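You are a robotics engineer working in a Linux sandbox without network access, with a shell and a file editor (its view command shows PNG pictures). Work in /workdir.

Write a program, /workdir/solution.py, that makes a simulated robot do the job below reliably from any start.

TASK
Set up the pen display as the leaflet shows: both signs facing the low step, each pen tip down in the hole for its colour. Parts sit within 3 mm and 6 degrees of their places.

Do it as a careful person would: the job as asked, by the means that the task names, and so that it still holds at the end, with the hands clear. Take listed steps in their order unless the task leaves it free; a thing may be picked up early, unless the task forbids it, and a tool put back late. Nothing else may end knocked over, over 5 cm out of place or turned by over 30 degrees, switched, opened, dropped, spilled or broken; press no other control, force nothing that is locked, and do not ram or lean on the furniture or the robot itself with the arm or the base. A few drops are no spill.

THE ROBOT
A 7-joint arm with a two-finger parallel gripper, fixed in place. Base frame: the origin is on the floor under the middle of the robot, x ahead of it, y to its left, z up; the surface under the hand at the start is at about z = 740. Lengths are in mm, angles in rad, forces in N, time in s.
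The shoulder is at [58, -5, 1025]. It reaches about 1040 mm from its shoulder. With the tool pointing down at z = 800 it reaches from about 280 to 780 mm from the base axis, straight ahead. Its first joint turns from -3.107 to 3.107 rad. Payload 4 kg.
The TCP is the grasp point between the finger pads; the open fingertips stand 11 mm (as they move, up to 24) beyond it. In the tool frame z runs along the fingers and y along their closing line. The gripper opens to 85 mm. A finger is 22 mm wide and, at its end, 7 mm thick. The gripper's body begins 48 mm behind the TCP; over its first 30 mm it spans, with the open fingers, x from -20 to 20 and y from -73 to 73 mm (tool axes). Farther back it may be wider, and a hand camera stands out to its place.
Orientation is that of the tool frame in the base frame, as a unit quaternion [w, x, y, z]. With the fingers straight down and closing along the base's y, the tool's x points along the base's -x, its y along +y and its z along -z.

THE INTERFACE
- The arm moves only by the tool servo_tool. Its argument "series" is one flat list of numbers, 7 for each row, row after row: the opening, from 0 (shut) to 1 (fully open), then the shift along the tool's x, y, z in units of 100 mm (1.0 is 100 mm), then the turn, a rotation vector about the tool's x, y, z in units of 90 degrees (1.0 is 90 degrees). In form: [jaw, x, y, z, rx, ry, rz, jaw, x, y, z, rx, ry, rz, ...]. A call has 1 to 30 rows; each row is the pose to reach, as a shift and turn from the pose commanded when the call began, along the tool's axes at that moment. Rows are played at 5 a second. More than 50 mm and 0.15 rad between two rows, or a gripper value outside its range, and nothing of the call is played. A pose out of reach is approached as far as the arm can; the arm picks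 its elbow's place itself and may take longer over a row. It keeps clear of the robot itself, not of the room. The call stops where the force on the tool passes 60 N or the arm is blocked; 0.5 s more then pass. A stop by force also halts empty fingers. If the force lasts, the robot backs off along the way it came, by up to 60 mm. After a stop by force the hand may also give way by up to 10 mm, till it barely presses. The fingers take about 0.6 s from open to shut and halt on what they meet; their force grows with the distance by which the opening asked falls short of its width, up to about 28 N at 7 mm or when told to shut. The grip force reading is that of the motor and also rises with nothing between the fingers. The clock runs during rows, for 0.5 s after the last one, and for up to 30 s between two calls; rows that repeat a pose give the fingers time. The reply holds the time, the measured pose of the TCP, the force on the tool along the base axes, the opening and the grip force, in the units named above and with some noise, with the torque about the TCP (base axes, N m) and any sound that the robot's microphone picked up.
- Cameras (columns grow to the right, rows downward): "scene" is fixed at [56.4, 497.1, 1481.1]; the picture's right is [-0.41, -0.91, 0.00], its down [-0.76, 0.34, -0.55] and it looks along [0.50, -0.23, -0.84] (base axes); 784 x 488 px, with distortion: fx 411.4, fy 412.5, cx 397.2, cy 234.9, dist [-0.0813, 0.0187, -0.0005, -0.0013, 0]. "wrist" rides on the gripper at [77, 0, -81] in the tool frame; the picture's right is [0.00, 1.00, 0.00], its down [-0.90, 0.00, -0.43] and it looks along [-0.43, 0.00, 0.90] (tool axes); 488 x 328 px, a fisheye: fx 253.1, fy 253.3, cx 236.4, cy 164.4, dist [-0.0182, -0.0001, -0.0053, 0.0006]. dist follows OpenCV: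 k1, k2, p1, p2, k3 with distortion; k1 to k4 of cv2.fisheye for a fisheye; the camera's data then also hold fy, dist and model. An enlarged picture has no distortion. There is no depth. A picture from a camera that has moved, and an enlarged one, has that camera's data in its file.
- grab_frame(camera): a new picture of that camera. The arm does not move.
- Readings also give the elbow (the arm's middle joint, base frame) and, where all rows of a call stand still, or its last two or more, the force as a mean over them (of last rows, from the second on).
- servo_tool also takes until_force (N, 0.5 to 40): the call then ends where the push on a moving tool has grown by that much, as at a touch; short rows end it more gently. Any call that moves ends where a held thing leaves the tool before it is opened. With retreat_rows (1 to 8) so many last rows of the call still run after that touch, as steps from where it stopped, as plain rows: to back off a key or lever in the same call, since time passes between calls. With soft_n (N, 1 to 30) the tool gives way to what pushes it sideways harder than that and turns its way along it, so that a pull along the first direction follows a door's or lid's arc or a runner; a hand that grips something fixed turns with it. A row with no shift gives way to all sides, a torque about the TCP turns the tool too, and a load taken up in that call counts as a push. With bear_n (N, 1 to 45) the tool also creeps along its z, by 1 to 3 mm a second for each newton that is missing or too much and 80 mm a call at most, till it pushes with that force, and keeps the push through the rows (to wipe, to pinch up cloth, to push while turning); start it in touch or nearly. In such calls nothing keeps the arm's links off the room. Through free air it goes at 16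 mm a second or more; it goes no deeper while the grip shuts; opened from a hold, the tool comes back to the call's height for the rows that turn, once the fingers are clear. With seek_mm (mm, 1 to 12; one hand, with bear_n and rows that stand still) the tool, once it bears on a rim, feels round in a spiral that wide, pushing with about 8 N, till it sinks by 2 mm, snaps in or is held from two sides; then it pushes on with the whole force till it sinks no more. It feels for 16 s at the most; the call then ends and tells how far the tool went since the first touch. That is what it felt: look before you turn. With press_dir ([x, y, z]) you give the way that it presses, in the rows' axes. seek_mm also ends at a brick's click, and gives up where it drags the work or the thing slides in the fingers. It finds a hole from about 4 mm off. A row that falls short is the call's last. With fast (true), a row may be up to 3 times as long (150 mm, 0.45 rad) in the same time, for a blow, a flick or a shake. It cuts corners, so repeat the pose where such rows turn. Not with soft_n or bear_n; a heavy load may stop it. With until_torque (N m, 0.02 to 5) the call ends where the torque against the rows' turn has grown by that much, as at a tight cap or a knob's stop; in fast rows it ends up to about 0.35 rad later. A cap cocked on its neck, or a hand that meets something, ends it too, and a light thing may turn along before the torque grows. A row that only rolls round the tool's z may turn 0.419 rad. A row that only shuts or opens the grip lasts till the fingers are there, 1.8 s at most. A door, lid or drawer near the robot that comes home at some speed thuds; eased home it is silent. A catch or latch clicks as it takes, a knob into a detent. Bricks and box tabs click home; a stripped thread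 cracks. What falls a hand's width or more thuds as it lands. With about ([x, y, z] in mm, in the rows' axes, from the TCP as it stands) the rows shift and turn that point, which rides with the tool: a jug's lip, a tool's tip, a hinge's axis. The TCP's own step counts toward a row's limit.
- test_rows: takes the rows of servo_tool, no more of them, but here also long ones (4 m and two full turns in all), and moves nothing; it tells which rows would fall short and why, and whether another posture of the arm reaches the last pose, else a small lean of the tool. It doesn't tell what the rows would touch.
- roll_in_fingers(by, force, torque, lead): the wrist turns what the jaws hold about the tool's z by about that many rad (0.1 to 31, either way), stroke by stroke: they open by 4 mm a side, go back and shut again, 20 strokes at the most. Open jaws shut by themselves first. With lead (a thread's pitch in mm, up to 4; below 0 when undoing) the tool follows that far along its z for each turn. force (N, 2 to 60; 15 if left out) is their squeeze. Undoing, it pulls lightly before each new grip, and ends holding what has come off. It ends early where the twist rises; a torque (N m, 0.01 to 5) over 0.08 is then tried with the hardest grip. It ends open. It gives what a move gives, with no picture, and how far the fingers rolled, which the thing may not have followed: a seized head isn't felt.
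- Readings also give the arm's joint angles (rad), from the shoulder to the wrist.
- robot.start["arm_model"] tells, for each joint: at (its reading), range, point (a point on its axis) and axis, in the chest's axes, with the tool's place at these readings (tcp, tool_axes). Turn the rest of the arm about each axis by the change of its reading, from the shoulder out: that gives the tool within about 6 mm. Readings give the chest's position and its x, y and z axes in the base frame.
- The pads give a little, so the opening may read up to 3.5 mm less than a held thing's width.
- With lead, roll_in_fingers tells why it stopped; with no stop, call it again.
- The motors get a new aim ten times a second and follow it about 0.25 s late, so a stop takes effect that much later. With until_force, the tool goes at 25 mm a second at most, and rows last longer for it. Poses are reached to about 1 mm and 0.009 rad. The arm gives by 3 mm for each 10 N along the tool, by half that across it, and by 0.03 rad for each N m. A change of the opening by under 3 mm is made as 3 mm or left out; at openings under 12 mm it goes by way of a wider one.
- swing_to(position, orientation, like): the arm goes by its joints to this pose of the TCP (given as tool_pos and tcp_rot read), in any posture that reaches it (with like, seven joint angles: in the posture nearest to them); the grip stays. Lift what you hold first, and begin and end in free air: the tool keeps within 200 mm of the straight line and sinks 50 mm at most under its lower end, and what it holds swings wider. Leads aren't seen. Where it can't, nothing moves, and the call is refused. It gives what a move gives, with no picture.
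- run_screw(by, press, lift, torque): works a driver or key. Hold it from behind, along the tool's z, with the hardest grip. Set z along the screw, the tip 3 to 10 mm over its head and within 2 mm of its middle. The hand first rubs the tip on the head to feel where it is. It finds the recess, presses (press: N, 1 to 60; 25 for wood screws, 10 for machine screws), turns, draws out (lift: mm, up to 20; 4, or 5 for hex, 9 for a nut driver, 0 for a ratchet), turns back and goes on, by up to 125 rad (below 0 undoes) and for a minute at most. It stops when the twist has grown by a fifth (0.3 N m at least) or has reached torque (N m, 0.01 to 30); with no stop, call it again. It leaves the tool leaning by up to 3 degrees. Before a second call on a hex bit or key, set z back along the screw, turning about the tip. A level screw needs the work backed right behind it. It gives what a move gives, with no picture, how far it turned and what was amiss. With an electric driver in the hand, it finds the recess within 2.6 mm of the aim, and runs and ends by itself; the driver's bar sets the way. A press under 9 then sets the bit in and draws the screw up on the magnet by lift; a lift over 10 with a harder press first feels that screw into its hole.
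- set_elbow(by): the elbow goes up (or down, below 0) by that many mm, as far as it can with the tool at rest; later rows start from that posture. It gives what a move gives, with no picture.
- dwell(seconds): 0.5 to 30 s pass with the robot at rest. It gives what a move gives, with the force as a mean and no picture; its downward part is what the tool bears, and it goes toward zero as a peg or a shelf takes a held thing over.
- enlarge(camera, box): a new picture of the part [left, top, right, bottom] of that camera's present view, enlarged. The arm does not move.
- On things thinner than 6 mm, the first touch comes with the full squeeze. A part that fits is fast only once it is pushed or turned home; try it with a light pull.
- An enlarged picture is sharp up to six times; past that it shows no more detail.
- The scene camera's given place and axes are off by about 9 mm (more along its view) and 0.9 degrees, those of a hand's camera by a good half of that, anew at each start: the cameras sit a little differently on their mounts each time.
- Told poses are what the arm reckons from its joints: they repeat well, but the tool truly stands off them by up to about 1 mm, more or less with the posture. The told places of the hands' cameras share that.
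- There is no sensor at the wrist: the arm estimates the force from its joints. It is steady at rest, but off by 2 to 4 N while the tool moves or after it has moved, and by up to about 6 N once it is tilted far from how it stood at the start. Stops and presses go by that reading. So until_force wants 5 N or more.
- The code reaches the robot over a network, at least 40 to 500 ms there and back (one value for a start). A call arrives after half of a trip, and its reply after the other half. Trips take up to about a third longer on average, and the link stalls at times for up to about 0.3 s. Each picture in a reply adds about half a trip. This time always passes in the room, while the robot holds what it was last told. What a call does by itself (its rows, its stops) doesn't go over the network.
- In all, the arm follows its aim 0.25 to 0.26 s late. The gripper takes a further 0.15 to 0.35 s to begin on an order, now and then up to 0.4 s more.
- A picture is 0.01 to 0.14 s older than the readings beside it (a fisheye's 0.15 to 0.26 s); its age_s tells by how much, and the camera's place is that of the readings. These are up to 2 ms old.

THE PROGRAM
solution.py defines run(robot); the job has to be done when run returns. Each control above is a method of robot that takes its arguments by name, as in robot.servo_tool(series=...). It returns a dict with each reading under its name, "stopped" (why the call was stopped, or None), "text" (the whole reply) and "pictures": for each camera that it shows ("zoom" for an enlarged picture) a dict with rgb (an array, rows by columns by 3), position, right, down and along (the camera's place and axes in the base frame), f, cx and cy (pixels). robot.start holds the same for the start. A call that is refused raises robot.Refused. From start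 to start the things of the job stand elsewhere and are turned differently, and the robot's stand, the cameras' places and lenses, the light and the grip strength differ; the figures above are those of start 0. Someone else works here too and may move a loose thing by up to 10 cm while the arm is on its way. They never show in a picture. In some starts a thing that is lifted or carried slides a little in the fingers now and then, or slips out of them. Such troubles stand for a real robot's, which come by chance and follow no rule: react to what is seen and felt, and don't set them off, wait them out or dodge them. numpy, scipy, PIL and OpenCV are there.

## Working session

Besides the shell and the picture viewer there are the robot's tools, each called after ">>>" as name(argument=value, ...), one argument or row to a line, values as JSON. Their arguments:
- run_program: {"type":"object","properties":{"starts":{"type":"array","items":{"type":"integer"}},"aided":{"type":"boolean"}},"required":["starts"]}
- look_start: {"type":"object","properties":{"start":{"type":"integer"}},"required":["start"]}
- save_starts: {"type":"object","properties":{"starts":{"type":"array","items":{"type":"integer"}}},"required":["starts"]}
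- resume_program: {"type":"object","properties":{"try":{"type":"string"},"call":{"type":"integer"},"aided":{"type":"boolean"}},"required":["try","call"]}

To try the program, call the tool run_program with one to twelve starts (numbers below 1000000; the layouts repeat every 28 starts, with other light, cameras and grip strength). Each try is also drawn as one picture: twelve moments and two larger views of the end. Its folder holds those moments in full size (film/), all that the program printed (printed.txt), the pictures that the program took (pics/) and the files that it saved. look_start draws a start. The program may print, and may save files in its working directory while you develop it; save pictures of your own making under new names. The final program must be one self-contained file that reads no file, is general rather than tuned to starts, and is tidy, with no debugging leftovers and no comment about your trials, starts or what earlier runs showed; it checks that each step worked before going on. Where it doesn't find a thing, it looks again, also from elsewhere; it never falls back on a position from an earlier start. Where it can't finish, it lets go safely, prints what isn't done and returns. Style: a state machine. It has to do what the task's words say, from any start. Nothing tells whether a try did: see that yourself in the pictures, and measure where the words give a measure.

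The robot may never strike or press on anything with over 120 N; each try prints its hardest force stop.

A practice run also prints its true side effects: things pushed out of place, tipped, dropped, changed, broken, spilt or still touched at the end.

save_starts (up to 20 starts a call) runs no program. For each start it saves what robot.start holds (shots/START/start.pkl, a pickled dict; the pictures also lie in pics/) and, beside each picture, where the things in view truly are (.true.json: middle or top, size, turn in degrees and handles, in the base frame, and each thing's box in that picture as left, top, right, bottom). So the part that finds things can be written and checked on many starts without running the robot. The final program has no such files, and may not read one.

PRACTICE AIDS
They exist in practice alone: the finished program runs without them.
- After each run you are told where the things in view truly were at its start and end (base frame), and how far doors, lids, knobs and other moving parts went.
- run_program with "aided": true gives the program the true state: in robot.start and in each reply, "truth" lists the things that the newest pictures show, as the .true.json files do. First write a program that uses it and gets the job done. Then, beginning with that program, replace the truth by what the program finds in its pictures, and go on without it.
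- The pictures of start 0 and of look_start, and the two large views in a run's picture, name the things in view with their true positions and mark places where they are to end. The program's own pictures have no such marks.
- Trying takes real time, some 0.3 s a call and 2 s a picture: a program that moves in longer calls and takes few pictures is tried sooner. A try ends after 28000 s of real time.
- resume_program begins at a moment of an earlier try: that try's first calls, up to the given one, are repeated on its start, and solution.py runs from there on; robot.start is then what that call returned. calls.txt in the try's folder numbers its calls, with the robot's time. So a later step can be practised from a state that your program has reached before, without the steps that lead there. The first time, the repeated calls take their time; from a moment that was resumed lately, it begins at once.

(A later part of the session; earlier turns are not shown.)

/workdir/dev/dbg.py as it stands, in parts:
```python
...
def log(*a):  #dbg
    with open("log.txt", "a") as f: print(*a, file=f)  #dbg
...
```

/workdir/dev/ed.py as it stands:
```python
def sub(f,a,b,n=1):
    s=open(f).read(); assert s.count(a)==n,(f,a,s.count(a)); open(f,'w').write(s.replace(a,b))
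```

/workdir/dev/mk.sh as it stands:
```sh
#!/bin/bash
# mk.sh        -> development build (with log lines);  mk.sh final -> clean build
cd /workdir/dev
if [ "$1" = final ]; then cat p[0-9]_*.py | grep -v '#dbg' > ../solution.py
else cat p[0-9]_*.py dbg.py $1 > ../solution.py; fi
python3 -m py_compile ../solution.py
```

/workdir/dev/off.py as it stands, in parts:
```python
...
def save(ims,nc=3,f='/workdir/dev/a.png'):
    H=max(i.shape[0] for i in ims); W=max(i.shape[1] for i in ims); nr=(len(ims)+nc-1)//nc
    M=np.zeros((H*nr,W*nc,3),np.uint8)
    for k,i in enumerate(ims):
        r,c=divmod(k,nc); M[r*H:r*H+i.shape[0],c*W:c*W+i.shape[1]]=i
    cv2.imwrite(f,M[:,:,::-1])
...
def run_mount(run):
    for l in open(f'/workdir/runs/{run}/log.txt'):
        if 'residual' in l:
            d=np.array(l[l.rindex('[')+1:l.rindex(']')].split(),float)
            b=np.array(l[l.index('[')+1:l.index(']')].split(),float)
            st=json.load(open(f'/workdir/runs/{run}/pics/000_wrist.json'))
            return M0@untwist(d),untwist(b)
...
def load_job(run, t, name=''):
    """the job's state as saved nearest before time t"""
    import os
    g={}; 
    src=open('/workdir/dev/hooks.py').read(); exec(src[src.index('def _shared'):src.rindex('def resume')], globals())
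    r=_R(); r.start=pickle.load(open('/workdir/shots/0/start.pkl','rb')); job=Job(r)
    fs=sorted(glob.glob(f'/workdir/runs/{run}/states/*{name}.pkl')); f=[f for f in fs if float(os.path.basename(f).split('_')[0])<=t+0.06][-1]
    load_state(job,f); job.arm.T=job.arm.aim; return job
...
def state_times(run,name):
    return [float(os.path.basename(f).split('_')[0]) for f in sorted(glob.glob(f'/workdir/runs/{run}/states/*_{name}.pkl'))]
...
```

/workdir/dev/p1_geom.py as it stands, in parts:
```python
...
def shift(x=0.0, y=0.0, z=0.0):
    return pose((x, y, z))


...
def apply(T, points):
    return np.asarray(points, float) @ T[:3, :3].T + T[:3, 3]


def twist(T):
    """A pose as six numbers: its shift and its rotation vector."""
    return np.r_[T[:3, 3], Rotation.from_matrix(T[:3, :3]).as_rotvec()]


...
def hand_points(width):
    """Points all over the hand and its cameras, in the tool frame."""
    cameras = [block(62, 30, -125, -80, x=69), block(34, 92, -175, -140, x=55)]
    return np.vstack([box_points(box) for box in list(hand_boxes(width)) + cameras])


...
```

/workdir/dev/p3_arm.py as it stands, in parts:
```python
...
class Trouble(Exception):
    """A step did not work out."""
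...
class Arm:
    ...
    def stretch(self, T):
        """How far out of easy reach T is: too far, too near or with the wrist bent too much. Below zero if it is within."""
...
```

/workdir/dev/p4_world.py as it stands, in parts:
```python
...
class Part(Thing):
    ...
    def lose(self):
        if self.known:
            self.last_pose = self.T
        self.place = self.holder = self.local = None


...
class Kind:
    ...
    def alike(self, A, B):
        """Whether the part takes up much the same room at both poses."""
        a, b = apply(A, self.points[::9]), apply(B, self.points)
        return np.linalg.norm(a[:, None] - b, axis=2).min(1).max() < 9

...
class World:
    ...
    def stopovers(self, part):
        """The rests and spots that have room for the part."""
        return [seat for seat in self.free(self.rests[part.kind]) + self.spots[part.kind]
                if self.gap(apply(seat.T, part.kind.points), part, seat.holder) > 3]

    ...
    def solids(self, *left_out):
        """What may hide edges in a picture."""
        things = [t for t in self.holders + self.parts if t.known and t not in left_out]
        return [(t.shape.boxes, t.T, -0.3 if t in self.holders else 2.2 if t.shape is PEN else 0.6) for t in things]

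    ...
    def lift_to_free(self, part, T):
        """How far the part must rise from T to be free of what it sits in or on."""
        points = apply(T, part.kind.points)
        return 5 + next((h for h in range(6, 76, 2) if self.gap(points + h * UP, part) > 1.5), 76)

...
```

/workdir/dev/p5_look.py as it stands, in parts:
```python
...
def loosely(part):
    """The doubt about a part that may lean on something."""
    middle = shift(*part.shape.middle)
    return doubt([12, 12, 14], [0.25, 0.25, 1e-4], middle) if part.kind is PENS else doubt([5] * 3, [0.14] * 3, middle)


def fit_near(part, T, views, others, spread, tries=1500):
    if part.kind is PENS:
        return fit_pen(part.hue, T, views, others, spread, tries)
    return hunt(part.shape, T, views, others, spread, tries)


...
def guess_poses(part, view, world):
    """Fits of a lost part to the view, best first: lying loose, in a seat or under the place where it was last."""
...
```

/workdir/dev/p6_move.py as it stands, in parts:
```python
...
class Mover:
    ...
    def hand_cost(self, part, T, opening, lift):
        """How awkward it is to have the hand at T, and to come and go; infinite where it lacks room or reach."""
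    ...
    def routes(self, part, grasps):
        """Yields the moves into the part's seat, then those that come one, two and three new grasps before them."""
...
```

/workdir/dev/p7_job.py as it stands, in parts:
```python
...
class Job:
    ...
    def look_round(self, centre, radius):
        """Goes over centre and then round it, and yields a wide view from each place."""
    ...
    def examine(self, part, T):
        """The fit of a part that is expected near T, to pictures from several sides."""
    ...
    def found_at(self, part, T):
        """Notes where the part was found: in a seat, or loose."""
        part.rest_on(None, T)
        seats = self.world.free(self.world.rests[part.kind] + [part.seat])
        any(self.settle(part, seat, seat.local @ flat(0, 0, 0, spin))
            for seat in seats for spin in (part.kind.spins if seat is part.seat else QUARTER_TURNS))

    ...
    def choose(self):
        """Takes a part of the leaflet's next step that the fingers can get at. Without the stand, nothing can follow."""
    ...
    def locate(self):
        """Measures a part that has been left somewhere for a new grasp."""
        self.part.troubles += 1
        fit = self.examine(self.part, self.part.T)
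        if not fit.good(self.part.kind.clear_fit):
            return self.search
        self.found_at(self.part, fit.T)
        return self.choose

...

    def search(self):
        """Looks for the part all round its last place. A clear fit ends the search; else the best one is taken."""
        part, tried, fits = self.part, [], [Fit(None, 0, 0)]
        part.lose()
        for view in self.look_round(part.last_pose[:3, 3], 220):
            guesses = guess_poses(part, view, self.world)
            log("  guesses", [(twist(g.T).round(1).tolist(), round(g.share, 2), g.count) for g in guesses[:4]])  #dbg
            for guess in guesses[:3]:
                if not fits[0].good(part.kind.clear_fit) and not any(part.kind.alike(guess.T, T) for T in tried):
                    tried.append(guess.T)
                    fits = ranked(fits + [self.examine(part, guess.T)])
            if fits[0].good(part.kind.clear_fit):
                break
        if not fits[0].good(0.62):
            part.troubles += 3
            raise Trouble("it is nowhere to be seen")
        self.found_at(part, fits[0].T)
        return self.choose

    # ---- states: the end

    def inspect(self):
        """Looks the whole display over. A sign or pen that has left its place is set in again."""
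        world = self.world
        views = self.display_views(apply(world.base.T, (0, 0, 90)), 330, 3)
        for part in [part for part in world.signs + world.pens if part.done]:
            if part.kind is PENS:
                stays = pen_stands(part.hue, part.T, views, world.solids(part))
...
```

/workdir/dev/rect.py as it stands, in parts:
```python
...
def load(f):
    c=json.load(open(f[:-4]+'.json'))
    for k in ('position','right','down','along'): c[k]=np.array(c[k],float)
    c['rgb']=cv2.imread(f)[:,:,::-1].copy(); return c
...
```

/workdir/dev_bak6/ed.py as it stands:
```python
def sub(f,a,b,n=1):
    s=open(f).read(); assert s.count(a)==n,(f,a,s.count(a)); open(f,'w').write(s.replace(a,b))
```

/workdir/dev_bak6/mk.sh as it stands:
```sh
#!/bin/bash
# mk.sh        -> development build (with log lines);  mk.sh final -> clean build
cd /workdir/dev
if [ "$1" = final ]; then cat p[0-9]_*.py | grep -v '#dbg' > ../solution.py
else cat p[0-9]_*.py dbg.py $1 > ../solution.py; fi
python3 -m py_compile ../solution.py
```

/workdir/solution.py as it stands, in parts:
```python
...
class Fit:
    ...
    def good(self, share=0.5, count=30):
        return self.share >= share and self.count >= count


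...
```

```bash
cd /workdir/dev && python3 - <<'E'
from ed import sub
s=open('p7_job.py').read()
a=s.index('    def search(self):'); b=s.index('    # ---- states: the end')
s=s[:a]+'''    def search(self):
        """Looks for the part all round its last place. A clear fit ends the search; else all the views must choose."""
        part, views, tried, fits = self.part, [], [], []
        part.lose()
        for view in self.look_round(part.last_pose[:3, 3], 220):
            views.append(view)
            guesses = guess_poses(part, view, self.world)
            log("  guesses", [(twist(g.T).round(1).tolist(), round(g.share, 2), g.count) for g in guesses[:4]])  #dbg
            for guess in guesses[:3]:
                if not any(part.kind.alike(guess.T, T) for T in tried):
                    tried.append(guess.T)
                    fit = self.examine(part, guess.T)
                    if fit.good(part.kind.clear_fit):
                        self.found_at(part, fit.T)
                        return self.choose
                    fits += [fit] * fit.good(0.62)
        if not fits:
            part.troubles += 3
            raise Trouble("it is nowhere to be seen")
        others, spread = self.world.solids(part), 0.1 * loosely(part)
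        self.found_at(part, max(fits, key=lambda fit: fit.share * fit_near(part, fit.T, views, others, spread).share).T)
        return self.choose

'''+s[b:]
open('p7_job.py','w').write(s)
sub('p7_job.py','''        if not fit.good(self.part.kind.clear_fit):
            return self.search''','''        if not fit.good(min(self.part.kind.clear_fit, 0.7)):
            return self.search''')
E
cat > faults.txt <<'E'
{108: {"left side": (0,.55), "right side": (0,.65), "until": 1},
 109: {"price sign": (0,.42), "header sign": (0,.45), "until": 5},
 110: {"left side": (0,.45), "right side": (0,.8), "until": 1},
 111: {"left side": (0,.25), "right side": (0,.3), "until": 1},
 112: {"left side": (0,.35), "right side": (0,.2), "until": 1},
 113: {"price sign": (0,.25), "header sign": (0,.2), "until": 5},
 114: {"price sign": (0,.33), "header sign": (0,.28), "until": 5},
 115: {"riser": (0,.3), "low rail": (0,.25), "high rail": (0,.3), "until": 4},
 116: {"riser": (0,.5), "low rail": (0,.45), "high rail": (0,.2), "until": 4},
}
E
./mk.sh
```

```text
(no output)
```

>>> run_program(
  starts=[108,110,111,112,109,113,114,115,116],
  aided=true,
)

```text
start 108: the program ran to its end; ended at 1367 s after 377 calls; force stops 0; side effects: none; picture: runs/033_start108/film.png
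truly, at the start (base frame, mm): resin base middle [432.0, 359.0, 752.0], turned -120.0 degrees; stepped side middle [183.0, 623.0, 846.0], turned -44.0 degrees; stepped side middle [237.0, 571.0, 846.0], turned -44.0 degrees; riser block middle [290.0, 525.0, 777.0], turned 46.0 degrees; pen rail middle [123.0, 453.0, 770.0], turned -44.0 degrees; pen rail middle [163.0, 494.0, 770.0], turned -44.0 degrees; header sign middle [697.0, 224.0, 775.0], turned -50.0 degrees; price sign middle [647.0, 182.0, 766.0], turned -50.0 degrees; green click pen middle [578.0, 46.0, 830.0], turned -50.0 degrees; blue click pen middle [585.0, 131.0, 830.0], turned -50.0 degrees; purple click pen middle [501.0, 136.0, 830.0], turned -50.0 degrees; red click pen middle [625.0, 83.0, 830.0], turned -50.0 degrees; gold click pen middle [546.0, 177.0, 830.0], turned -50.0 degrees; pink click pen middle [539.0, 92.0, 830.0], turned -50.0 degrees; pen and sign board middle [617.0, 156.0, 769.0], turned -50.0 degrees
truly, at the end (base frame, mm): resin base middle [432.0, 360.0, 752.0], turned -120.0 degrees; stepped side middle [396.0, 294.0, 861.0], turned -120.0 degrees; stepped side middle [470.0, 424.0, 852.0], turned -120.0 degrees; riser block middle [291.0, 524.0, 777.0], turned 46.0 degrees; pen rail middle [124.0, 452.0, 770.0], turned -44.0 degrees; pen rail middle [163.0, 493.0, 770.0], turned -44.0 degrees; header sign middle [697.0, 224.0, 775.0], turned -50.0 degrees; price sign middle [647.0, 182.0, 766.0], turned -50.0 degrees; green click pen middle [578.0, 46.0, 830.0], turned -50.0 degrees; blue click pen middle [585.0, 131.0, 830.0], turned -50.0 degrees; purple click pen middle [501.0, 136.0, 830.0], turned -50.0 degrees; red click pen middle [625.0, 83.0, 830.0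], turned -50.0 degrees; gold click pen middle [546.0, 177.0, 830.0], turned -50.0 degrees; pink click pen middle [539.0, 92.0, 830.0], turned -50.0 degrees; pen and sign board middle [617.0, 156.0, 769.0], turned -50.0 degrees; pen display leaflet middle [677.0, 515.0, 873.0], turned -40.0 degrees
slip left side: injected slip
slip right side: injected slip
search right side: it is nowhere to be seen
search right side: it is nowhere to be seen
check right side: it is not in its place
Not done: right side, riser, low rail, high rail, price sign, header sign, green pen, blue pen, purple pen, red pen, gold pen, pink pen
VERDICT ['right side 9.5mm 8deg'] t 1366

start 110: the program ran to its end; ended at 641 s after 231 calls; force stops 0; side effects: none; picture: runs/033_start110/film.png
truly, at the start (base frame, mm): resin base middle [413.0, 279.0, 752.0], turned 45.0 degrees; stepped side middle [251.0, 660.0, 846.0], turned -65.0 degrees; stepped side middle [283.0, 592.0, 846.0], turned -65.0 degrees; riser block middle [305.0, 476.0, 777.0], turned 85.0 degrees; pen rail middle [135.0, 522.0, 770.0], turned -65.0 degrees; pen rail middle [186.0, 546.0, 770.0], turned -65.0 degrees; header sign middle [699.0, 234.0, 775.0], turned -50.0 degrees; price sign middle [650.0, 192.0, 766.0], turned -50.0 degrees; green click pen middle [580.0, 56.0, 830.0], turned -50.0 degrees; blue click pen middle [587.0, 141.0, 830.0], turned -50.0 degrees; purple click pen middle [504.0, 146.0, 830.0], turned -50.0 degrees; red click pen middle [627.0, 93.0, 830.0], turned -50.0 degrees; gold click pen middle [549.0, 187.0, 830.0], turned -50.0 degrees; pink click pen middle [541.0, 102.0, 830.0], turned -50.0 degrees; pen and sign board middle [619.0, 166.0, 769.0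], turned -50.0 degrees; pen display leaflet middle [712.0, 570.0, 873.0], turned -43.0 degrees
truly, at the end (base frame, mm): resin base middle [413.0, 279.0, 752.0], turned 45.0 degrees; stepped side middle [465.0, 333.0, 852.0], turned 45.0 degrees; stepped side middle [359.0, 227.0, 852.0], turned 45.0 degrees; riser block middle [308.0, 470.0, 776.0], turned 82.0 degrees; pen rail middle [135.0, 522.0, 770.0], turned -65.0 degrees; pen rail middle [186.0, 546.0, 770.0], turned -65.0 degrees; header sign middle [699.0, 234.0, 775.0], turned -50.0 degrees; price sign middle [650.0, 192.0, 766.0], turned -50.0 degrees; green click pen middle [580.0, 56.0, 830.0], turned -50.0 degrees; blue click pen middle [587.0, 141.0, 830.0], turned -50.0 degrees; purple click pen middle [504.0, 146.0, 830.0], turned -50.0 degrees; red click pen middle [627.0, 93.0, 830.0], turned -50.0 degrees; gold click pen middle [549.0, 187.0, 830.0], turned -50.0 degrees; pink click pen middle [541.0, 102.0, 830.0], turned -50.0 degrees; pen and sign board middle [619.0, 166.0, 769.0], turned -50.0 degrees; pen display leaflet middle [712.0, 570.0, 873.0], turned -43.0 degrees
slip left side: injected slip
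slip right side: injected slip
Not done: riser, low rail, high rail, price sign, header sign, green pen, blue pen, purple pen, red pen, gold pen, pink pen
VERDICT ok t 640

start 111: the program ran to its end; ended at 1453 s after 418 calls; force stops 0; side effects: none; picture: runs/033_start111/film.png
truly, at the start (base frame, mm): resin base middle [441.0, 266.0, 752.0], turned 52.0 degrees; stepped side middle [203.0, 604.0, 846.0], turned -47.0 degrees; stepped side middle [255.0, 550.0, 846.0], turned -47.0 degrees; riser block middle [322.0, 458.0, 777.0], turned -133.0 degrees; pen rail middle [135.0, 437.0, 770.0], turned -47.0 degrees; pen rail middle [177.0, 476.0, 770.0], turned -47.0 degrees; header sign middle [720.0, 173.0, 775.0], turned -50.0 degrees; price sign middle [671.0, 131.0, 766.0], turned -50.0 degrees; green click pen middle [602.0, -5.0, 830.0], turned -50.0 degrees; blue click pen middle [609.0, 79.0, 830.0], turned -50.0 degrees; purple click pen middle [525.0, 84.0, 830.0], turned -50.0 degrees; red click pen middle [648.0, 31.0, 830.0], turned -50.0 degrees; gold click pen middle [570.0, 125.0, 830.0], turned -50.0 degrees; pink click pen middle [563.0, 40.0, 830.0], turned -50.0 degrees; pen and sign board middle [640.0, 105.0, 769.0], turned -50.0 degrees
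truly, at the end (base frame, mm): resin base middle [441.0, 266.0, 752.0], turned 52.0 degrees; stepped side middle [290.0, 568.0, 866.0], turned -90.0 degrees; stepped side middle [395.0, 208.0, 852.0], turned 53.0 degrees; riser block middle [322.0, 458.0, 777.0], turned -133.0 degrees; pen rail middle [135.0, 437.0, 770.0], turned -47.0 degrees; pen rail middle [176.0, 475.0, 770.0], turned -47.0 degrees; header sign middle [720.0, 173.0, 775.0], turned -50.0 degrees; price sign middle [671.0, 131.0, 766.0], turned -50.0 degrees; green click pen middle [602.0, -5.0, 830.0], turned -50.0 degrees; blue click pen middle [609.0, 79.0, 830.0], turned -50.0 degrees; purple click pen middle [525.0, 84.0, 830.0], turned -50.0 degrees; red click pen middle [648.0, 31.0, 830.0], turned -50.0 degrees; gold click pen middle [570.0, 125.0, 830.0], turned -50.0 degrees; pink click pen middle [563.0, 40.0, 830.0], turned -50.0 degrees; stand parts board middle [214.0, 511.0, 753.0], turned -47.0 degrees
slip left side: injected slip
slip right side: injected slip
search right side: it is nowhere to be seen
search right side: it is nowhere to be seen
search right side: it is nowhere to be seen
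Not done: right side, riser, low rail, high rail, price sign, header sign, green pen, blue pen, purple pen, red pen, gold pen, pink pen
VERDICT ['right side 149.0mm 0deg'] t 1452

start 112: the program ran to its end; ended at 919 s after 366 calls; force stops 0; side effects: none; picture: runs/033_start112/film.png
truly, at the start (base frame, mm): resin base middle [396.0, 83.0, 752.0], turned -9.0 degrees; stepped side middle [545.0, 426.0, 846.0], turned -105.0 degrees; stepped side middle [526.0, 354.0, 846.0], turned -105.0 degrees; riser block middle [526.0, 273.0, 777.0], turned 54.0 degrees; pen rail middle [367.0, 396.0, 770.0], turned -105.0 degrees; pen rail middle [422.0, 382.0, 770.0], turned -105.0 degrees; header sign middle [570.0, -180.0, 775.0], turned -90.0 degrees; price sign middle [505.0, -180.0, 766.0], turned -90.0 degrees; green click pen middle [365.0, -239.0, 830.0], turned -90.0 degrees; blue click pen middle [425.0, -179.0, 830.0], turned -90.0 degrees; purple click pen middle [364.0, -121.0, 830.0], turned -90.0 degrees; red click pen middle [424.0, -241.0, 830.0], turned -90.0 degrees; gold click pen middle [425.0, -119.0, 830.0], turned -90.0 degrees; pink click pen middle [365.0, -179.0, 830.0], turned -90.0 degrees; pen display leaflet middle [773.0, 195.0, 873.0], turned -89.0 degrees; pen and sign board middle [465.0, -180.0, 769.0], turned -90.0 degrees
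truly, at the end (base frame, mm): resin base middle [396.0, 83.0, 752.0], turned -9.0 degrees; stepped side middle [470.0, 72.0, 852.0], turned -9.0 degrees; stepped side middle [322.0, 96.0, 852.0], turned -9.0 degrees; riser block middle [529.0, 281.0, 777.0], turned 54.0 degrees; pen rail middle [367.0, 396.0, 770.0], turned -105.0 degrees; pen rail middle [423.0, 382.0, 770.0], turned -105.0 degrees; header sign middle [570.0, -180.0, 775.0], turned -90.0 degrees; price sign middle [505.0, -180.0, 766.0], turned -90.0 degrees; green click pen middle [365.0, -239.0, 830.0], turned -90.0 degrees; blue click pen middle [425.0, -179.0, 830.0], turned -90.0 degrees; purple click pen middle [364.0, -121.0, 830.0], turned -90.0 degrees; red click pen middle [424.0, -241.0, 830.0], turned -90.0 degrees; gold click pen middle [425.0, -119.0, 830.0], turned -90.0 degrees; pink click pen middle [365.0, -179.0, 830.0], turned -90.0 degrees; pen display leaflet middle [773.0, 195.0, 873.0], turned -89.0 degrees; stand parts board middle [472.0, 369.0, 753.0], turned -105.0 degrees
slip left side: injected slip
carry left side: the fingers are empty
slip right side: injected slip
Not done: riser, low rail, high rail, price sign, header sign, green pen, blue pen, purple pen, red pen, gold pen, pink pen
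VERDICT ok t 918

start 109: the program ran to its end; ended at 2482 s after 868 calls; force stops 0; side effects: none; picture: runs/033_start109/film.png
truly, at the start (base frame, mm): resin base middle [358.0, 274.0, 752.0], turned 48.0 degrees; stepped side middle [203.0, 629.0, 846.0], turned -57.0 degrees; stepped side middle [244.0, 566.0, 846.0], turned -57.0 degrees; riser block middle [286.0, 510.0, 777.0], turned 33.0 degrees; pen rail middle [107.0, 476.0, 770.0], turned -57.0 degrees; pen rail middle [155.0, 508.0, 770.0], turned -57.0 degrees; header sign middle [700.0, 231.0, 775.0], turned -48.0 degrees; price sign middle [652.0, 188.0, 766.0], turned -48.0 degrees; green click pen middle [586.0, 50.0, 830.0], turned -48.0 degrees; blue click pen middle [591.0, 135.0, 830.0], turned -48.0 degrees; purple click pen middle [507.0, 137.0, 830.0], turned -48.0 degrees; red click pen middle [632.0, 88.0, 830.0], turned -48.0 degrees; gold click pen middle [551.0, 180.0, 830.0], turned -48.0 degrees; pink click pen middle [546.0, 95.0, 830.0], turned -48.0 degrees; stand parts board middle [197.0, 536.0, 753.0], turned -57.0 degrees
truly, at the end (base frame, mm): resin base middle [358.0, 274.0, 752.0], turned 48.0 degrees; stepped side middle [408.0, 330.0, 852.0], turned 48.0 degrees; stepped side middle [306.0, 220.0, 852.0], turned 48.0 degrees; riser block middle [340.0, 291.0, 777.0], turned 48.0 degrees; pen rail middle [374.0, 259.0, 816.0], turned -132.0 degrees; pen rail middle [340.0, 291.0, 848.0], turned -132.0 degrees; header sign middle [651.0, 188.0, 775.0], turned -48.0 degrees; price sign middle [398.0, 238.0, 784.0], turned 48.0 degrees; green click pen middle [313.0, 259.0, 862.0], turned -132.0 degrees; blue click pen middle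 [338.0, 291.0, 862.0], turned -132.0 degrees; purple click pen middle [367.0, 322.0, 862.0], turned -132.0 degrees; red click pen middle [349.0, 229.0, 830.0], turned -132.0 degrees; gold click pen middle [372.0, 258.0, 830.0], turned -132.0 degrees; pink click pen middle [403.0, 288.0, 830.0], turned -132.0 degrees; pen and sign board middle [622.0, 161.0, 769.0], turned -48.0 degrees
slip price sign: the fingers are empty
slip header sign: injected slip
carry header sign: the fingers are empty
carry header sign: the fingers are empty
Not done: header sign
VERDICT ['header sign BACKWARDS', 'header sign 399.3mm 180deg'] t 2482

start 113: the program ran to its end; ended at 1247 s after 503 calls; force stops 0; side effects: none; picture: runs/033_start113/film.png
truly, at the start (base frame, mm): resin base middle [508.0, 450.0, 752.0], turned -153.0 degrees; stepped side middle [292.0, 702.0, 846.0], turned -51.0 degrees; stepped side middle [340.0, 644.0, 846.0], turned -51.0 degrees; riser block middle [388.0, 593.0, 777.0], turned 39.0 degrees; pen rail middle [213.0, 540.0, 770.0], turned -51.0 degrees; pen rail middle [257.0, 576.0, 770.0], turned -51.0 degrees; header sign middle [761.0, 316.0, 775.0], turned -42.0 degrees; price sign middle [717.0, 268.0, 766.0], turned -42.0 degrees; green click pen middle [666.0, 125.0, 830.0], turned -42.0 degrees; blue click pen middle [662.0, 209.0, 830.0], turned -42.0 degrees; purple click pen middle [579.0, 203.0, 830.0], turned -42.0 degrees; red click pen middle [708.0, 167.0, 830.0], turned -42.0 degrees; gold click pen middle [618.0, 250.0, 830.0], turned -42.0 degrees; pink click pen middle [622.0, 165.0, 830.0], turned -42.0 degrees
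truly, at the end (base frame, mm): resin base middle [508.0, 450.0, 752.0], turned -153.0 degrees; stepped side middle [442.0, 416.0, 852.0], turned -154.0 degrees; stepped side middle [576.0, 483.0, 852.0], turned -154.0 degrees; riser block middle [519.0, 429.0, 777.0], turned 27.0 degrees; pen rail middle [499.0, 470.0, 816.0], turned -153.0 degrees; pen rail middle [519.0, 429.0, 848.0], turned -153.0 degrees; header sign middle [761.0, 316.0, 775.0], turned -42.0 degrees; price sign middle [485.0, 499.0, 784.0], turned -153.0 degrees; green click pen middle [555.0, 448.0, 862.0], turned 27.0 degrees; blue click pen middle [520.0, 428.0, 862.0], turned 26.0 degrees; purple click pen middle [483.0, 412.0, 862.0], turned 26.0 degrees; red click pen middle [534.0, 489.0, 830.0], turned 27.0 degrees; gold click pen middle [498.0, 471.0, 830.0], turned 26.0 degrees; pink click pen middle [462.0, 453.0, 830.0], turned 26.0 degrees; pen display leaflet middle [696.0, 669.0, 873.0], turned -48.0 degrees; stand parts board middle [297.0, 609.0, 753.0], turned -51.0 degrees
slip price sign: injected slip
drag header sign: the fingers cannot get at it
drag header sign: the fingers cannot get at it
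drag header sign: the fingers cannot get at it
Not done: header sign
VERDICT ['header sign BACKWARDS', 'header sign 300.6mm 0deg'] t 1246

start 114: the program ran to its end; ended at 791 s after 304 calls; force stops 0; side effects: none; picture: runs/033_start114/film.png
truly, at the start (base frame, mm): resin base middle [332.0, 449.0, 752.0], turned 133.0 degrees; stepped side middle [184.0, 796.0, 846.0], turned -53.0 degrees; stepped side middle [229.0, 736.0, 846.0], turned -53.0 degrees; riser block middle [330.0, 651.0, 774.0], turned -64.0 degrees; pen rail middle [97.0, 637.0, 770.0], turned -53.0 degrees; pen rail middle [143.0, 672.0, 770.0], turned -53.0 degrees; header sign middle [666.0, 339.0, 775.0], turned -49.0 degrees; price sign middle [617.0, 296.0, 766.0], turned -49.0 degrees; green click pen middle [550.0, 160.0, 830.0], turned -49.0 degrees; blue click pen middle [556.0, 244.0, 830.0], turned -49.0 degrees; purple click pen middle [472.0, 248.0, 830.0], turned -49.0 degrees; red click pen middle [596.0, 197.0, 830.0], turned -49.0 degrees; gold click pen middle [516.0, 290.0, 830.0], turned -49.0 degrees; pink click pen middle [511.0, 205.0, 830.0], turned -49.0 degrees; pen and sign board middle [587.0, 270.0, 769.0], turned -49.0 degrees
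truly, at the end (base frame, mm): resin base middle [332.0, 449.0, 752.0], turned 133.0 degrees; stepped side middle [280.0, 503.0, 852.0], turned 133.0 degrees; stepped side middle [382.0, 393.0, 852.0], turned 133.0 degrees; riser block middle [315.0, 433.0, 777.0], turned -47.0 degrees; pen rail middle [348.0, 464.0, 816.0], turned -47.0 degrees; pen rail middle [314.0, 432.0, 848.0], turned -47.0 degrees; header sign middle [290.0, 409.0, 953.0], turned 133.0 degrees; price sign middle [371.0, 486.0, 784.0], turned 133.0 degrees; green click pen middle [550.0, 160.0, 830.0], turned -49.0 degrees; blue click pen middle [556.0, 244.0, 830.0], turned -49.0 degrees; purple click pen middle [472.0, 248.0, 830.0], turned -49.0 degrees; red click pen middle [596.0, 196.0, 830.0], turned -49.0 degrees; gold click pen middle [516.0, 290.0, 830.0], turned -49.0 degrees; pink click pen middle [510.0, 205.0, 830.0], turned -49.0 degrees
slip price sign: injected slip
slip header sign: injected slip
take header sign: the fingers met something
Not done: green pen, blue pen, purple pen, red pen, gold pen, pink pen
VERDICT ok t 790

start 115: the program ran to its end; ended at 975 s after 356 calls; force stops 0; side effects: none; picture: runs/033_start115/film.png
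truly, at the start (base frame, mm): resin base middle [430.0, 335.0, 752.0], turned -112.0 degrees; stepped side middle [268.0, 667.0, 846.0], turned -53.0 degrees; stepped side middle [313.0, 607.0, 846.0], turned -53.0 degrees; riser block middle [373.0, 514.0, 777.0], turned -140.0 degrees; pen rail middle [182.0, 508.0, 770.0], turned -53.0 degrees; pen rail middle [227.0, 542.0, 770.0], turned -53.0 degrees; header sign middle [742.0, 205.0, 775.0], turned -45.0 degrees; price sign middle [697.0, 159.0, 766.0], turned -45.0 degrees; green click pen middle [639.0, 18.0, 830.0], turned -45.0 degrees; blue click pen middle [639.0, 103.0, 830.0], turned -45.0 degrees; purple click pen middle [555.0, 101.0, 830.0], turned -45.0 degrees; red click pen middle [682.0, 58.0, 830.0], turned -45.0 degrees; gold click pen middle [596.0, 146.0, 830.0], turned -45.0 degrees; pink click pen middle [596.0, 61.0, 830.0], turned -45.0 degrees
truly, at the end (base frame, mm): resin base middle [430.0, 335.0, 752.0], turned -112.0 degrees; stepped side middle [403.0, 265.0, 852.0], turned -112.0 degrees; stepped side middle [459.0, 404.0, 852.0], turned -112.0 degrees; riser block middle [452.0, 325.0, 777.0], turned -112.0 degrees; pen rail middle [410.0, 343.0, 816.0], turned -112.0 degrees; pen rail middle [452.0, 326.0, 848.0], turned -112.0 degrees; header sign middle [742.0, 205.0, 775.0], turned -45.0 degrees; price sign middle [697.0, 159.0, 766.0], turned -45.0 degrees; green click pen middle [639.0, 18.0, 830.0], turned -45.0 degrees; blue click pen middle [639.0, 103.0, 830.0], turned -45.0 degrees; purple click pen middle [555.0, 101.0, 830.0], turned -45.0 degrees; red click pen middle [682.0, 58.0, 830.0], turned -45.0 degrees; gold click pen middle [596.0, 146.0, 830.0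], turned -45.0 degrees; pink click pen middle [596.0, 61.0, 830.0], turned -45.0 degrees; pen display leaflet middle [729.0, 534.0, 873.0], turned -43.0 degrees; pen and sign board middle [668.0, 131.0, 769.0], turned -45.0 degrees
slip riser: injected slip
slip low rail: injected slip
slip high rail: injected slip
Not done: price sign, header sign, green pen, blue pen, purple pen, red pen, gold pen, pink pen
VERDICT ok t 974

start 116: the program ran to its end; ended at 607 s after 232 calls; force stops 0; side effects: none; picture: runs/033_start116/film.png
truly, at the start (base frame, mm): resin base middle [508.0, 13.0, 752.0], turned -97.0 degrees; stepped side middle [556.0, 379.0, 846.0], turned -107.0 degrees; stepped side middle [534.0, 307.0, 846.0], turned -107.0 degrees; riser block middle [510.0, 235.0, 777.0], turned 12.0 degrees; pen rail middle [377.0, 355.0, 770.0], turned -107.0 degrees; pen rail middle [432.0, 338.0, 770.0], turned -107.0 degrees; header sign middle [564.0, -253.0, 775.0], turned -87.0 degrees; price sign middle [499.0, -256.0, 766.0], turned -87.0 degrees; green click pen middle [362.0, -323.0, 830.0], turned -87.0 degrees; blue click pen middle [418.0, -260.0, 830.0], turned -87.0 degrees; purple click pen middle [354.0, -206.0, 830.0], turned -87.0 degrees; red click pen middle [421.0, -322.0, 830.0], turned -87.0 degrees; gold click pen middle [415.0, -200.0, 830.0], turned -87.0 degrees; pink click pen middle [358.0, -263.0, 830.0], turned -87.0 degrees; stand parts board middle [481.0, 324.0, 753.0], turned -107.0 degrees
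truly, at the end (base frame, mm): resin base middle [508.0, 13.0, 752.0], turned -97.0 degrees; stepped side middle [500.0, -62.0, 852.0], turned -97.0 degrees; stepped side middle [518.0, 87.0, 852.0], turned -97.0 degrees; riser block middle [532.0, 10.0, 777.0], turned 83.0 degrees; pen rail middle [486.0, 15.0, 816.0], turned -96.0 degrees; pen rail middle [532.0, 10.0, 848.0], turned -97.0 degrees; header sign middle [564.0, -253.0, 775.0], turned -87.0 degrees; price sign middle [499.0, -256.0, 766.0], turned -87.0 degrees; green click pen middle [362.0, -323.0, 830.0], turned -87.0 degrees; blue click pen middle [418.0, -260.0, 830.0], turned -87.0 degrees; purple click pen middle [354.0, -206.0, 830.0], turned -87.0 degrees; red click pen middle [421.0, -322.0, 830.0], turned -87.0 degrees; gold click pen middle [415.0, -200.0, 830.0], turned -87.0 degrees; pink click pen middle [358.0, -263.0, 830.0], turned -87.0 degrees; pen display leaflet middle [773.0, -65.0, 873.0], turned -90.0 degrees; pen and sign board middle [459.0, -259.0, 769.0], turned -87.0 degrees
slip riser: injected slip
slip low rail: injected slip
slip high rail: injected slip
Not done: price sign, header sign, green pen, blue pen, purple pen, red pen, gold pen, pink pen
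VERDICT ok t 606
```

```bash
cd /workdir/dev && cat > t1.py <<'E'
from off import *
import off
run='033_start113'
ts=state_times(run,'choose'); 
print(open(f'/workdir/runs/{run}/log.txt').read().count('drag'))
L=[l for l in open(f'/workdir/runs/{run}/log.txt') if 'drag header' in l]; print(L)
t=float(L[0][1:L[0].index(']')])
job=load_job(run,t+0.5,'choose'); W=job.world; M=job.mover; p=W.signs[1]
print(twist(p.T),p.troubles, job.arm.shoulder, job.arm.links)
R=list(M.routes(p,p.kind.grasps)); print([len(m) for m in R], [ (s.holder.name,twist(s.local).round(1).tolist()) for s in W.stopovers(p) if s.sink])
lift=W.lift_to_free(p,p.T); print('lift',lift)
for k,g in enumerate(p.kind.grasps):
    T=p.T@g.T
    if T[2,2]>-0.40: continue
    c=M.hand_cost(p,T,g.opening,lift)
    pts=apply(T,hand_points(g.opening))
    S=p.seat.T@g.T
    if c<np.inf or any(m.grasp is g for m in R[0]): print('  ',k,g.T[:3,3].round(),'down %.2f'%T[2,2],'st %.0f'%job.arm.stretch(shift(0,0,lift)@T),'seat st %.0f'%job.arm.stretch(shift(0,0,34)@S),'c %.1f'%c,[any(m.grasp is g for m in ms) for ms in R])
E
python3 t1.py; python3 - <<'E'
import pickle,numpy as np
for i in range(0,28,3):
    s=pickle.load(open(f'/workdir/shots/{i}/start.pkl','rb')); print(i,s['chest position'],s['arm_model']['point'][1])
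E
```

```text
5
['[465] drag header sign J [ 0.4  1.   0.2  0.4 -0.2  1.6 -2.7]\n', '[506] drag header sign J [ 0.4  1.  -0.1  0.5  0.1  1.4  0.4]\n', '[551] drag header sign J [ 0.5  1.   0.2  0.5 -0.1  1.5 -2.7]\n']
[762.715 316.23  750.097   0.      0.     -0.741] 0 [  60.1    0.  1024.7] (np.float64(420.7795622413237), np.float64(314.45484572510566))
[25, 11, 17, 25] [('parts board', [0.0, 79.5, 81.0, 1.2, -1.2, 1.2]), ('parts board', [-0.0, 30.5, 81.0, -1.2, -1.2, -1.2]), ('parts board', [-0.0, 30.5, 81.0, -1.2, 1.2, 1.2]), ('parts board', [0.0, 79.5, 81.0, 1.2, 1.2, -1.2])]
lift 15
   0 [ 4.  0. 41.] down -1.00 st 52 seat st -44 c inf [True, False, False, False]
   1 [-4.  0. 41.] down -1.00 st 49 seat st -37 c inf [True, False, False, False]
   2 [ 4.  0. 43.] down -0.98 st 78 seat st -100 c inf [True, False, False, False]
   5 [-4.  0. 43.] down -0.98 st 74 seat st -93 c inf [True, False, False, False]
   6 [ 4.  0. 44.] down -0.92 st 105 seat st -158 c inf [True, False, False, False]
   9 [-4.  0. 44.] down -0.92 st 101 seat st -151 c inf [True, False, False, False]
   10 [ 4.  0. 46.] down -0.83 st 133 seat st -217 c inf [True, True, True, True]
   11 [-4.  0. 46.] down -0.83 st -5 seat st 303 c 0.3 [False, False, False, False]
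   12 [ 4.  0. 46.] down -0.83 st -4 seat st 305 c 0.5 [False, False, False, False]
   13 [-4.  0. 46.] down -0.83 st 128 seat st -210 c inf [True, True, True, True]
   14 [30.  0. 41.] down -1.00 st 63 seat st -67 c inf [True, False, False, False]
   15 [-30.   0.  41.] down -1.00 st 39 seat st -14 c inf [True, False, False, False]
   16 [30.  0. 43.] down -0.98 st 90 seat st -122 c inf [True, False, False, False]
   18 [30.  0. 43.] down -0.98 st 38 seat st -15 c inf [True, False, False, False]
   19 [-30.   0.  43.] down -0.98 st 63 seat st -70 c inf [True, False, False, False]
   20 [30.  0. 44.] down -0.92 st 119 seat st -180 c inf [True, False, False, False]
   21 [-30.   0.  44.] down -0.92 st 2 seat st 212 c 2.5 [False, False, False, False]
   23 [-30.   0.  44.] down -0.92 st 88 seat st -129 c inf [True, False, False, False]
   24 [30.  0. 46.] down -0.83 st 148 seat st -238 c inf [True, True, True, True]
   26 [30.  0. 46.] down -0.83 st 1 seat st 310 c 2.1 [False, False, False, False]
   27 [-30.   0.  46.] down -0.83 st 114 seat st -188 c inf [True, True, True, True]
   28 [55.  0. 41.] down -1.00 st 74 seat st -89 c inf [True, False, False, False]
   30 [55.  0. 43.] down -0.98 st 103 seat st -143 c inf [True, False, False, False]
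   32 [55.  0. 43.] down -0.98 st 48 seat st -37 c inf [True, False, False, False]
   33 [-55.   0.  43.] down -0.98 st 53 seat st -48 c inf [True, False, False, False]
   34 [55.  0. 44.] down -0.92 st 133 seat st -200 c inf [True, False, False, False]
   37 [-55.   0.  44.] down -0.92 st 76 seat st -107 c inf [True, False, False, False]
   38 [55.  0. 46.] down -0.83 st 163 seat st -258 c inf [True, True, True, True]
   41 [-55.   0.  46.] down -0.83 st 101 seat st -166 c inf [True, False, False, False]
0 [0.1, -0.0, 1024.7] [58.3, -5.1, 0.0]
3 [0.0, 0.0, 1024.9] [63.6, -4.0, 0.0]
6 [-0.0, 0.1, 1024.8] [62.3, -4.8, 0.0]
9 [-0.2, 0.1, 1024.8] [64.6, -2.8, 0.0]
12 [-0.1, 0.1, 1024.8] [64.9, -2.3, 0.0]
15 [-0.1, 0.0, 1024.8] [62.6, -4.7, 0.0]
18 [-0.1, 0.0, 1024.9] [65.1, -1.6, 0.0]
21 [-0.0, -0.1, 1024.8] [61.5, -5.2, 0.0]
24 [-0.0, -0.0, 1024.7] [64.0, -3.6, 0.0]
27 [0.0, -0.1, 1024.8] [57.4, -4.7, 0.0]
```

```bash
cd /workdir/dev && sed -n '/carry header/,/approach green/p' ../runs/033_start109/log.txt | grep -E "^\[|TROUBLE|plan|examine|settle" | grep -v -E "choose|survey|recover|approach|insert|release" | sed 's/  */ /g; s/ J .*//; s/header sign//' | cut -c1-130 | head -90
```

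```text
[502] carry 
TROUBLE injected slip 508.2 8.1 None
[525] search 
 examine [678.853 237.641 759.658 1.491 -0.584 -0.584] 0.87 543 True 0.0
 examine [678.856 237.64 759.658 1.491 -0.584 -0.584] 0.87 544 True 0.0
 plan parts board [ 0. 79.5 81. 1.209 1.209 -1.209] grasp [-11.147 19.362 25. -0.828 1.67 -1.67 ] 21.1
[592] take 
[604] carry 
TROUBLE the fingers are empty 610.7 0.0 stopped in row 5: the held thing left the tool; the commanded pose is now the measured one
[627] search 
 examine [438.623 535.067 742. 1.206 -1.214 -1.214] 0.69 433 True 0.0
 examine [438.621 535.069 742. 1.206 -1.214 -1.214] 0.69 433 True 0.0
 examine [395.811 271.66 767.851 1.591 0.702 0.616] 0.74 288 False -3.6
 examine [395.896 271.983 766.388 1.562 0.689 0.625] 0.76 297 False -3.7
 examine [363.072 235.859 765.203 1.532 0.678 0.631] 0.77 298 False -3.6
 examine [363.063 235.87 764.936 1.527 0.676 0.633] 0.78 298 False -3.6
[804] drag 
[847] locate 
 examine [454.62 535.965 742. 1.211 -1.206 -1.206] 0.69 434 True 0.0
 examine [454.62 535.961 742. 1.211 -1.206 -1.206] 0.69 434 True 0.0
[857] search 
 examine [454.876 535.498 742. 1.211 -1.206 -1.206] 0.71 442 True 0.0
 examine [454.876 535.499 742. 1.211 -1.206 -1.206] 0.71 443 True 0.0
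 examine [311.482 312.854 932.466 0.167 -0.226 -2.276] 0.22 119 True -2.8
 examine [314.595 315.74 929.751 0.178 -0.076 -2.292] 0.19 104 True -2.8
 plan parts board [17.324 44.676 2. 0.729 -1.76 -1.76 ] grasp [-0. 18.502 25. 0. -2.221 2.221] 35.5
[1044] take 
[1054] carry 
TROUBLE the fingers are empty 1058.1 26.0 stopped in row 15: the held thing left the tool; the commanded pose is now the measured 
[1078] search 
 examine [354.129 551.854 761.111 1.463 0.669 0.378] 0.63 393 True 0.5
 examine [354.119 551.846 761.107 1.464 0.669 0.378] 0.63 394 True 0.5
 examine [339.422 520.012 852.558 0.644 -1.657 -2.063] 0.25 156 True 30.0
 examine [340.396 523.13 842.494 0.367 -1.7 -1.777] 0.27 162 True 30.0
 examine [319.111 277.221 766.689 0.804 -1.822 -1.656] 0.81 159 False -10.8
 examine [318.931 276.934 765.294 0.791 -1.795 -1.678] 0.78 154 False -9.4
 examine [322.687 307.203 800.809 0.848 -1.883 -1.616] 0.51 174 True -2.4
 examine [321.013 305.696 801.984 0.901 -1.862 -1.657] 0.48 168 True -2.4
 examine [399.78 269.592 794.909 1.454 0.884 0.447] 0.57 236 True -3.0
 examine [404.863 274.11 799.453 1.582 0.727 0.594] 0.49 206 True -2.0
 examine [380.509 269.498 796.707 -0.794 1.809 -1.66 ] 0.61 187 True -1.9
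 examine [386.539 253.804 799.733 1.584 0.734 0.591] 0.56 198 True -2.2
 plan parts board [ 0. 79.5 81. 1.209 1.209 -1.209] grasp [-11.147 19.362 25. 1.449 0.718 0.718] 21.3
[1350] take 
[1361] carry 
[1387] locate 
 examine [265.804 577.146 838.493 1.881 0.602 -1.893] 0.66 259 True -8.5
 examine [265.805 577.144 838.492 1.881 0.602 -1.893] 0.65 258 True -8.5
 examine [269.654 565.294 838.514 1.948 0.809 -1.964] 0.32 89 True -9.0
 examine [261.621 593.413 837.285 1.82 0.314 -1.843] 0.2 66 True -8.8
[1398] search 
 examine [265.578 577.293 838.144 1.879 0.606 -1.893] 0.75 301 True -8.9
 examine [265.58 577.29 838.14 1.879 0.606 -1.893] 0.75 300 True -8.9
 examine [270.259 563.786 837.556 1.937 0.807 -1.958] 0.33 102 True -9.0
 examine [251.292 587.347 839.009 1.946 0.404 -1.69 ] 0.14 56 True -9.0
 examine [280.816 318.704 764.417 0.594 -1.684 -1.652] 0.38 235 True 5.6
 examine [265.803 327.883 767.258 0.67 -1.882 -1.713] 0.14 89 True 12.7
 examine [317.452 306.429 789.426 0.682 -1.489 -1.898] 0.36 128 True -2.7
 examine [318.906 304.871 804.896 0.838 -1.953 -1.534] 0.32 87 True -2.8
 examine [281.829 309.834 761.608 -0.68 1.545 -1.857] 0.71 180 True -11.5
 examine [281.675 309.709 761.637 -0.689 1.567 -1.842] 0.71 178 True -11.7
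 examine [366.386 281.727 798.251 -0.777 1.736 -1.717] 0.68 53 True -2.3
 examine [365.938 281.919 799.266 -0.78 1.76 -1.705] 0.69 75 True -2.6
 examine [265.533 577.531 838.499 1.882 0.605 -1.895] 0.69 265 True -8.6
 examine [265.555 577.506 838.494 1.882 0.605 -1.895] 0.69 266 True -8.6
 examine [271.063 561.247 836.6 1.937 0.791 -1.957] 0.29 88 True -9.0
 examine [250.015 588.002 841.609 1.93 0.437 -1.648] 0.21 88 True -8.9
 examine [186.342 466.589 785.493 1.441 0.268 0.76 ] 0.24 147 True -3.0
 examine [181.521 465.139 793.742 1.529 0.416 0.537] 0.23 145 True 19.1
 plan pen board [ 0. 40. -8. 0. 0. 3.142] grasp [-4. 0. 45.8 0. 2.542 0. ] 6.9
[1685] take 
[1695] carry 
[1742] locate 
 examine [652.322 187.323 750.027 -0.001 0.004 2.301] 0.83 352 True -8.0
 examine [652.311 187.299 750.025 -0.001 0.005 2.301] 0.83 353 True -8.0
 settle [-0.466 0.045 0.223 0.003 0.002 0.004] 0.18
 plan base [ 0. 57. 164. 0. 0. 0.] grasp [ 4. 0. 41. 3.142 0. 0. ] 3.2
[1765] take 
[1773] carry 
[1845] put_back 
[1881] locate 
 examine [652.367 187.03 749.909 -0.002 0. 2.302] 0.84 353 True -8.3
 examine [652.369 187.026 749.931 -0.002 0. 2.302] 0.84 352 True -8.3
 settle [-0.959 0.054 -0.17 -0.001 0.001 0.001] 0.36
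 plan base [ 0. 57. 164. 0. 0. 0.] grasp [ 4. 0. 41. 3.142 0. 0. ] 3.2
[1907] take 
[1915] carry 
[1994] put_back 
[2031] locate 
 examine [651.208 188.547 749.574 0.001 0.003 2.303] 0.85 355 True -8.4
```

```bash
cd /workdir/dev && for r in 108 111; do echo == $r; sed -n '/carry right/,$p' ../runs/033_start$r/log.txt | grep -E "^\[|TROUBLE|plan|examine|settle|guesses|down|felt" | grep -v -E "choose|survey|recover|approach" | sed 's/  */ /g; s/ J .*//; s/right side//' | cut -c1-150 | awk 'NR<16 || /plan|down|felt|check|settle|locate/' | head -45; done; python3 - <<'E'
from PIL import Image
import glob
W=Image.new('RGB',(1400,600))
for k,s in enumerate((108,111)):
    f=sorted(glob.glob(f'/workdir/runs/033_start{s}/film/*.png'))[8]; im=Image.open(f).convert('RGB'); w,h=im.size; print(f)
    W.paste(im.crop((int(w*.3),int(h*.2),int(w*.85),int(h*.95))).resize((700,600),Image.LANCZOS),(700*k,0))
W.save('a.png')
E
```

```text
== 108
[341] carry 
TROUBLE injected slip 347.2 10.0 None
[364] search 
 guesses []
 guesses [([137.8, 404.5, 765.0, -1.8, -0.8, -1.8], 0.71, 145)]
 examine [141.881 400.327 753.939 -1.707 -0.676 -1.734] 0.46 127 False -9.0
 examine [143.765 402.003 759.969 -1.726 -0.771 -1.771] 0.5 279 True -2.9
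 guesses [([141.8, 405.6, 767.8, -1.7, -0.8, -1.8], 0.67, 191), ([401.3, 287.5, 765.0, 0.1, -0.0, -2.1], 0.65, 72)]
 examine [141.748 407.482 769.028 -1.744 -0.747 -1.744] 0.34 188 True -2.2
 examine [144.778 403.211 752.507 -1.574 -0.674 -1.863] 0.5 278 False -8.5
 examine [392.936 261.744 758.109 -0.13 -0.303 -1.752] 0.36 192 False -11.9
 examine [419.219 272.479 766.98 0.033 -0.272 -2.077] 0.32 218 False -11.9
 guesses [([258.1, -55.2, 797.0, 0.6, 1.5, -0.6], 0.6, 258), ([316.8, 98.5, 800.5, 1.7, -0.9, 1.6], 0.54, 266), ([389.7, 296.0, 765.6, -0.2, -0.1, -2.
 examine [273.052 -51.587 798.427 0.669 1.486 -0.546] 0.4 367 True 30.0
 examine [270.931 -48.744 790.283 0.636 1.366 -0.563] 0.38 360 True 30.0
 plan base [-13.139 -22.481 3. -1.76 -0.729 -1.76 ] grasp [ 21.129 57. 160. -0. -1.571 -0. ] 31.6
 down [-0.238 -0.327 0.055 -0. 0.002 0.005] [-1.733 0.63 2.5 ]
[1234] locate 
 plan base [75. 0. 0. 0. 0. 0.] grasp [ 20.557 57. 126.034 -0. -2.492 -0. ] 17.1
 felt 4.537311704642434 [0.3 2. 3.1] stopped in row 11: the force o
 down [-2.255 0.627 4.77 -0.01 0.008 -0.004] [-1.891 -0.716 3.1 ]
 felt 5.357254649535889 [2.1 2. 1.4] stopped in row 10: the force o
 down [-1.018 -1.155 5.502 -0.007 0.007 0.003] [-2.772 0.852 1.4 ]
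 down [-1.353 1.433 1.376 -0.008 0.008 -0.009] [-0.569 3.465 5.7 ]
[1324] check 
[1345] locate 
 settle [ 0.162 -13.769 9.842 -0.147 -0.005 0.005] 3.39
== 111
[379] carry 
TROUBLE injected slip 385.5 10.0 None
[403] search 
 guesses [([233.3, 563.6, 776.2, -0.2, 0.1, -1.4], 0.52, 245)]
 examine [219.618 572.691 780.494 -0.227 0.42 -1.64 ] 0.21 199 False -6.2
 examine [234.357 559.45 776.424 -0.186 0.075 -1.378] 0.21 197 True -2.2
 guesses [([140.4, 512.7, 785.5, -0.6, 1.4, 0.6], 0.55, 242), ([52.2, 514.2, 766.0, 1.8, -0.8, 1.8], 0.51, 199), ([167.9, 539.1, 796.0, -0.6, 1.5, 0.5
 examine [126.357 506.144 800.55 -0.584 1.553 0.609] 0.3 282 True 19.8
 examine [134.476 514.671 776.664 -0.539 1.262 0.582] 0.21 192 True -3.3
 examine [ 56.768 511.391 763.848 1.711 -0.354 1.588] 0.3 180 False -9.0
 examine [ 49.811 506.136 750.901 1.625 -0.455 1.845] 0.29 186 False -9.0
 examine [165.99 543.151 799.112 -0.623 1.486 0.55 ] 0.22 194 True 20.8
 examine [165.554 543.543 798.959 -0.622 1.504 0.554] 0.24 205 True 20.7
 guesses [([227.1, 389.7, 760.2, -1.7, 0.7, 1.7], 0.66, 211), ([236.7, 379.7, 760.2, -1.7, 0.7, 1.8], 0.65, 211), ([90.9, 533.2, 763.3, 1.7, -0.8, 1.8
 examine [228.633 389.863 757.16 -1.754 0.698 1.706] 0.54 220 False -7.6
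/workdir/runs/033_start108/film/08_652s.png
/workdir/runs/033_start111/film/08_664s.png
```

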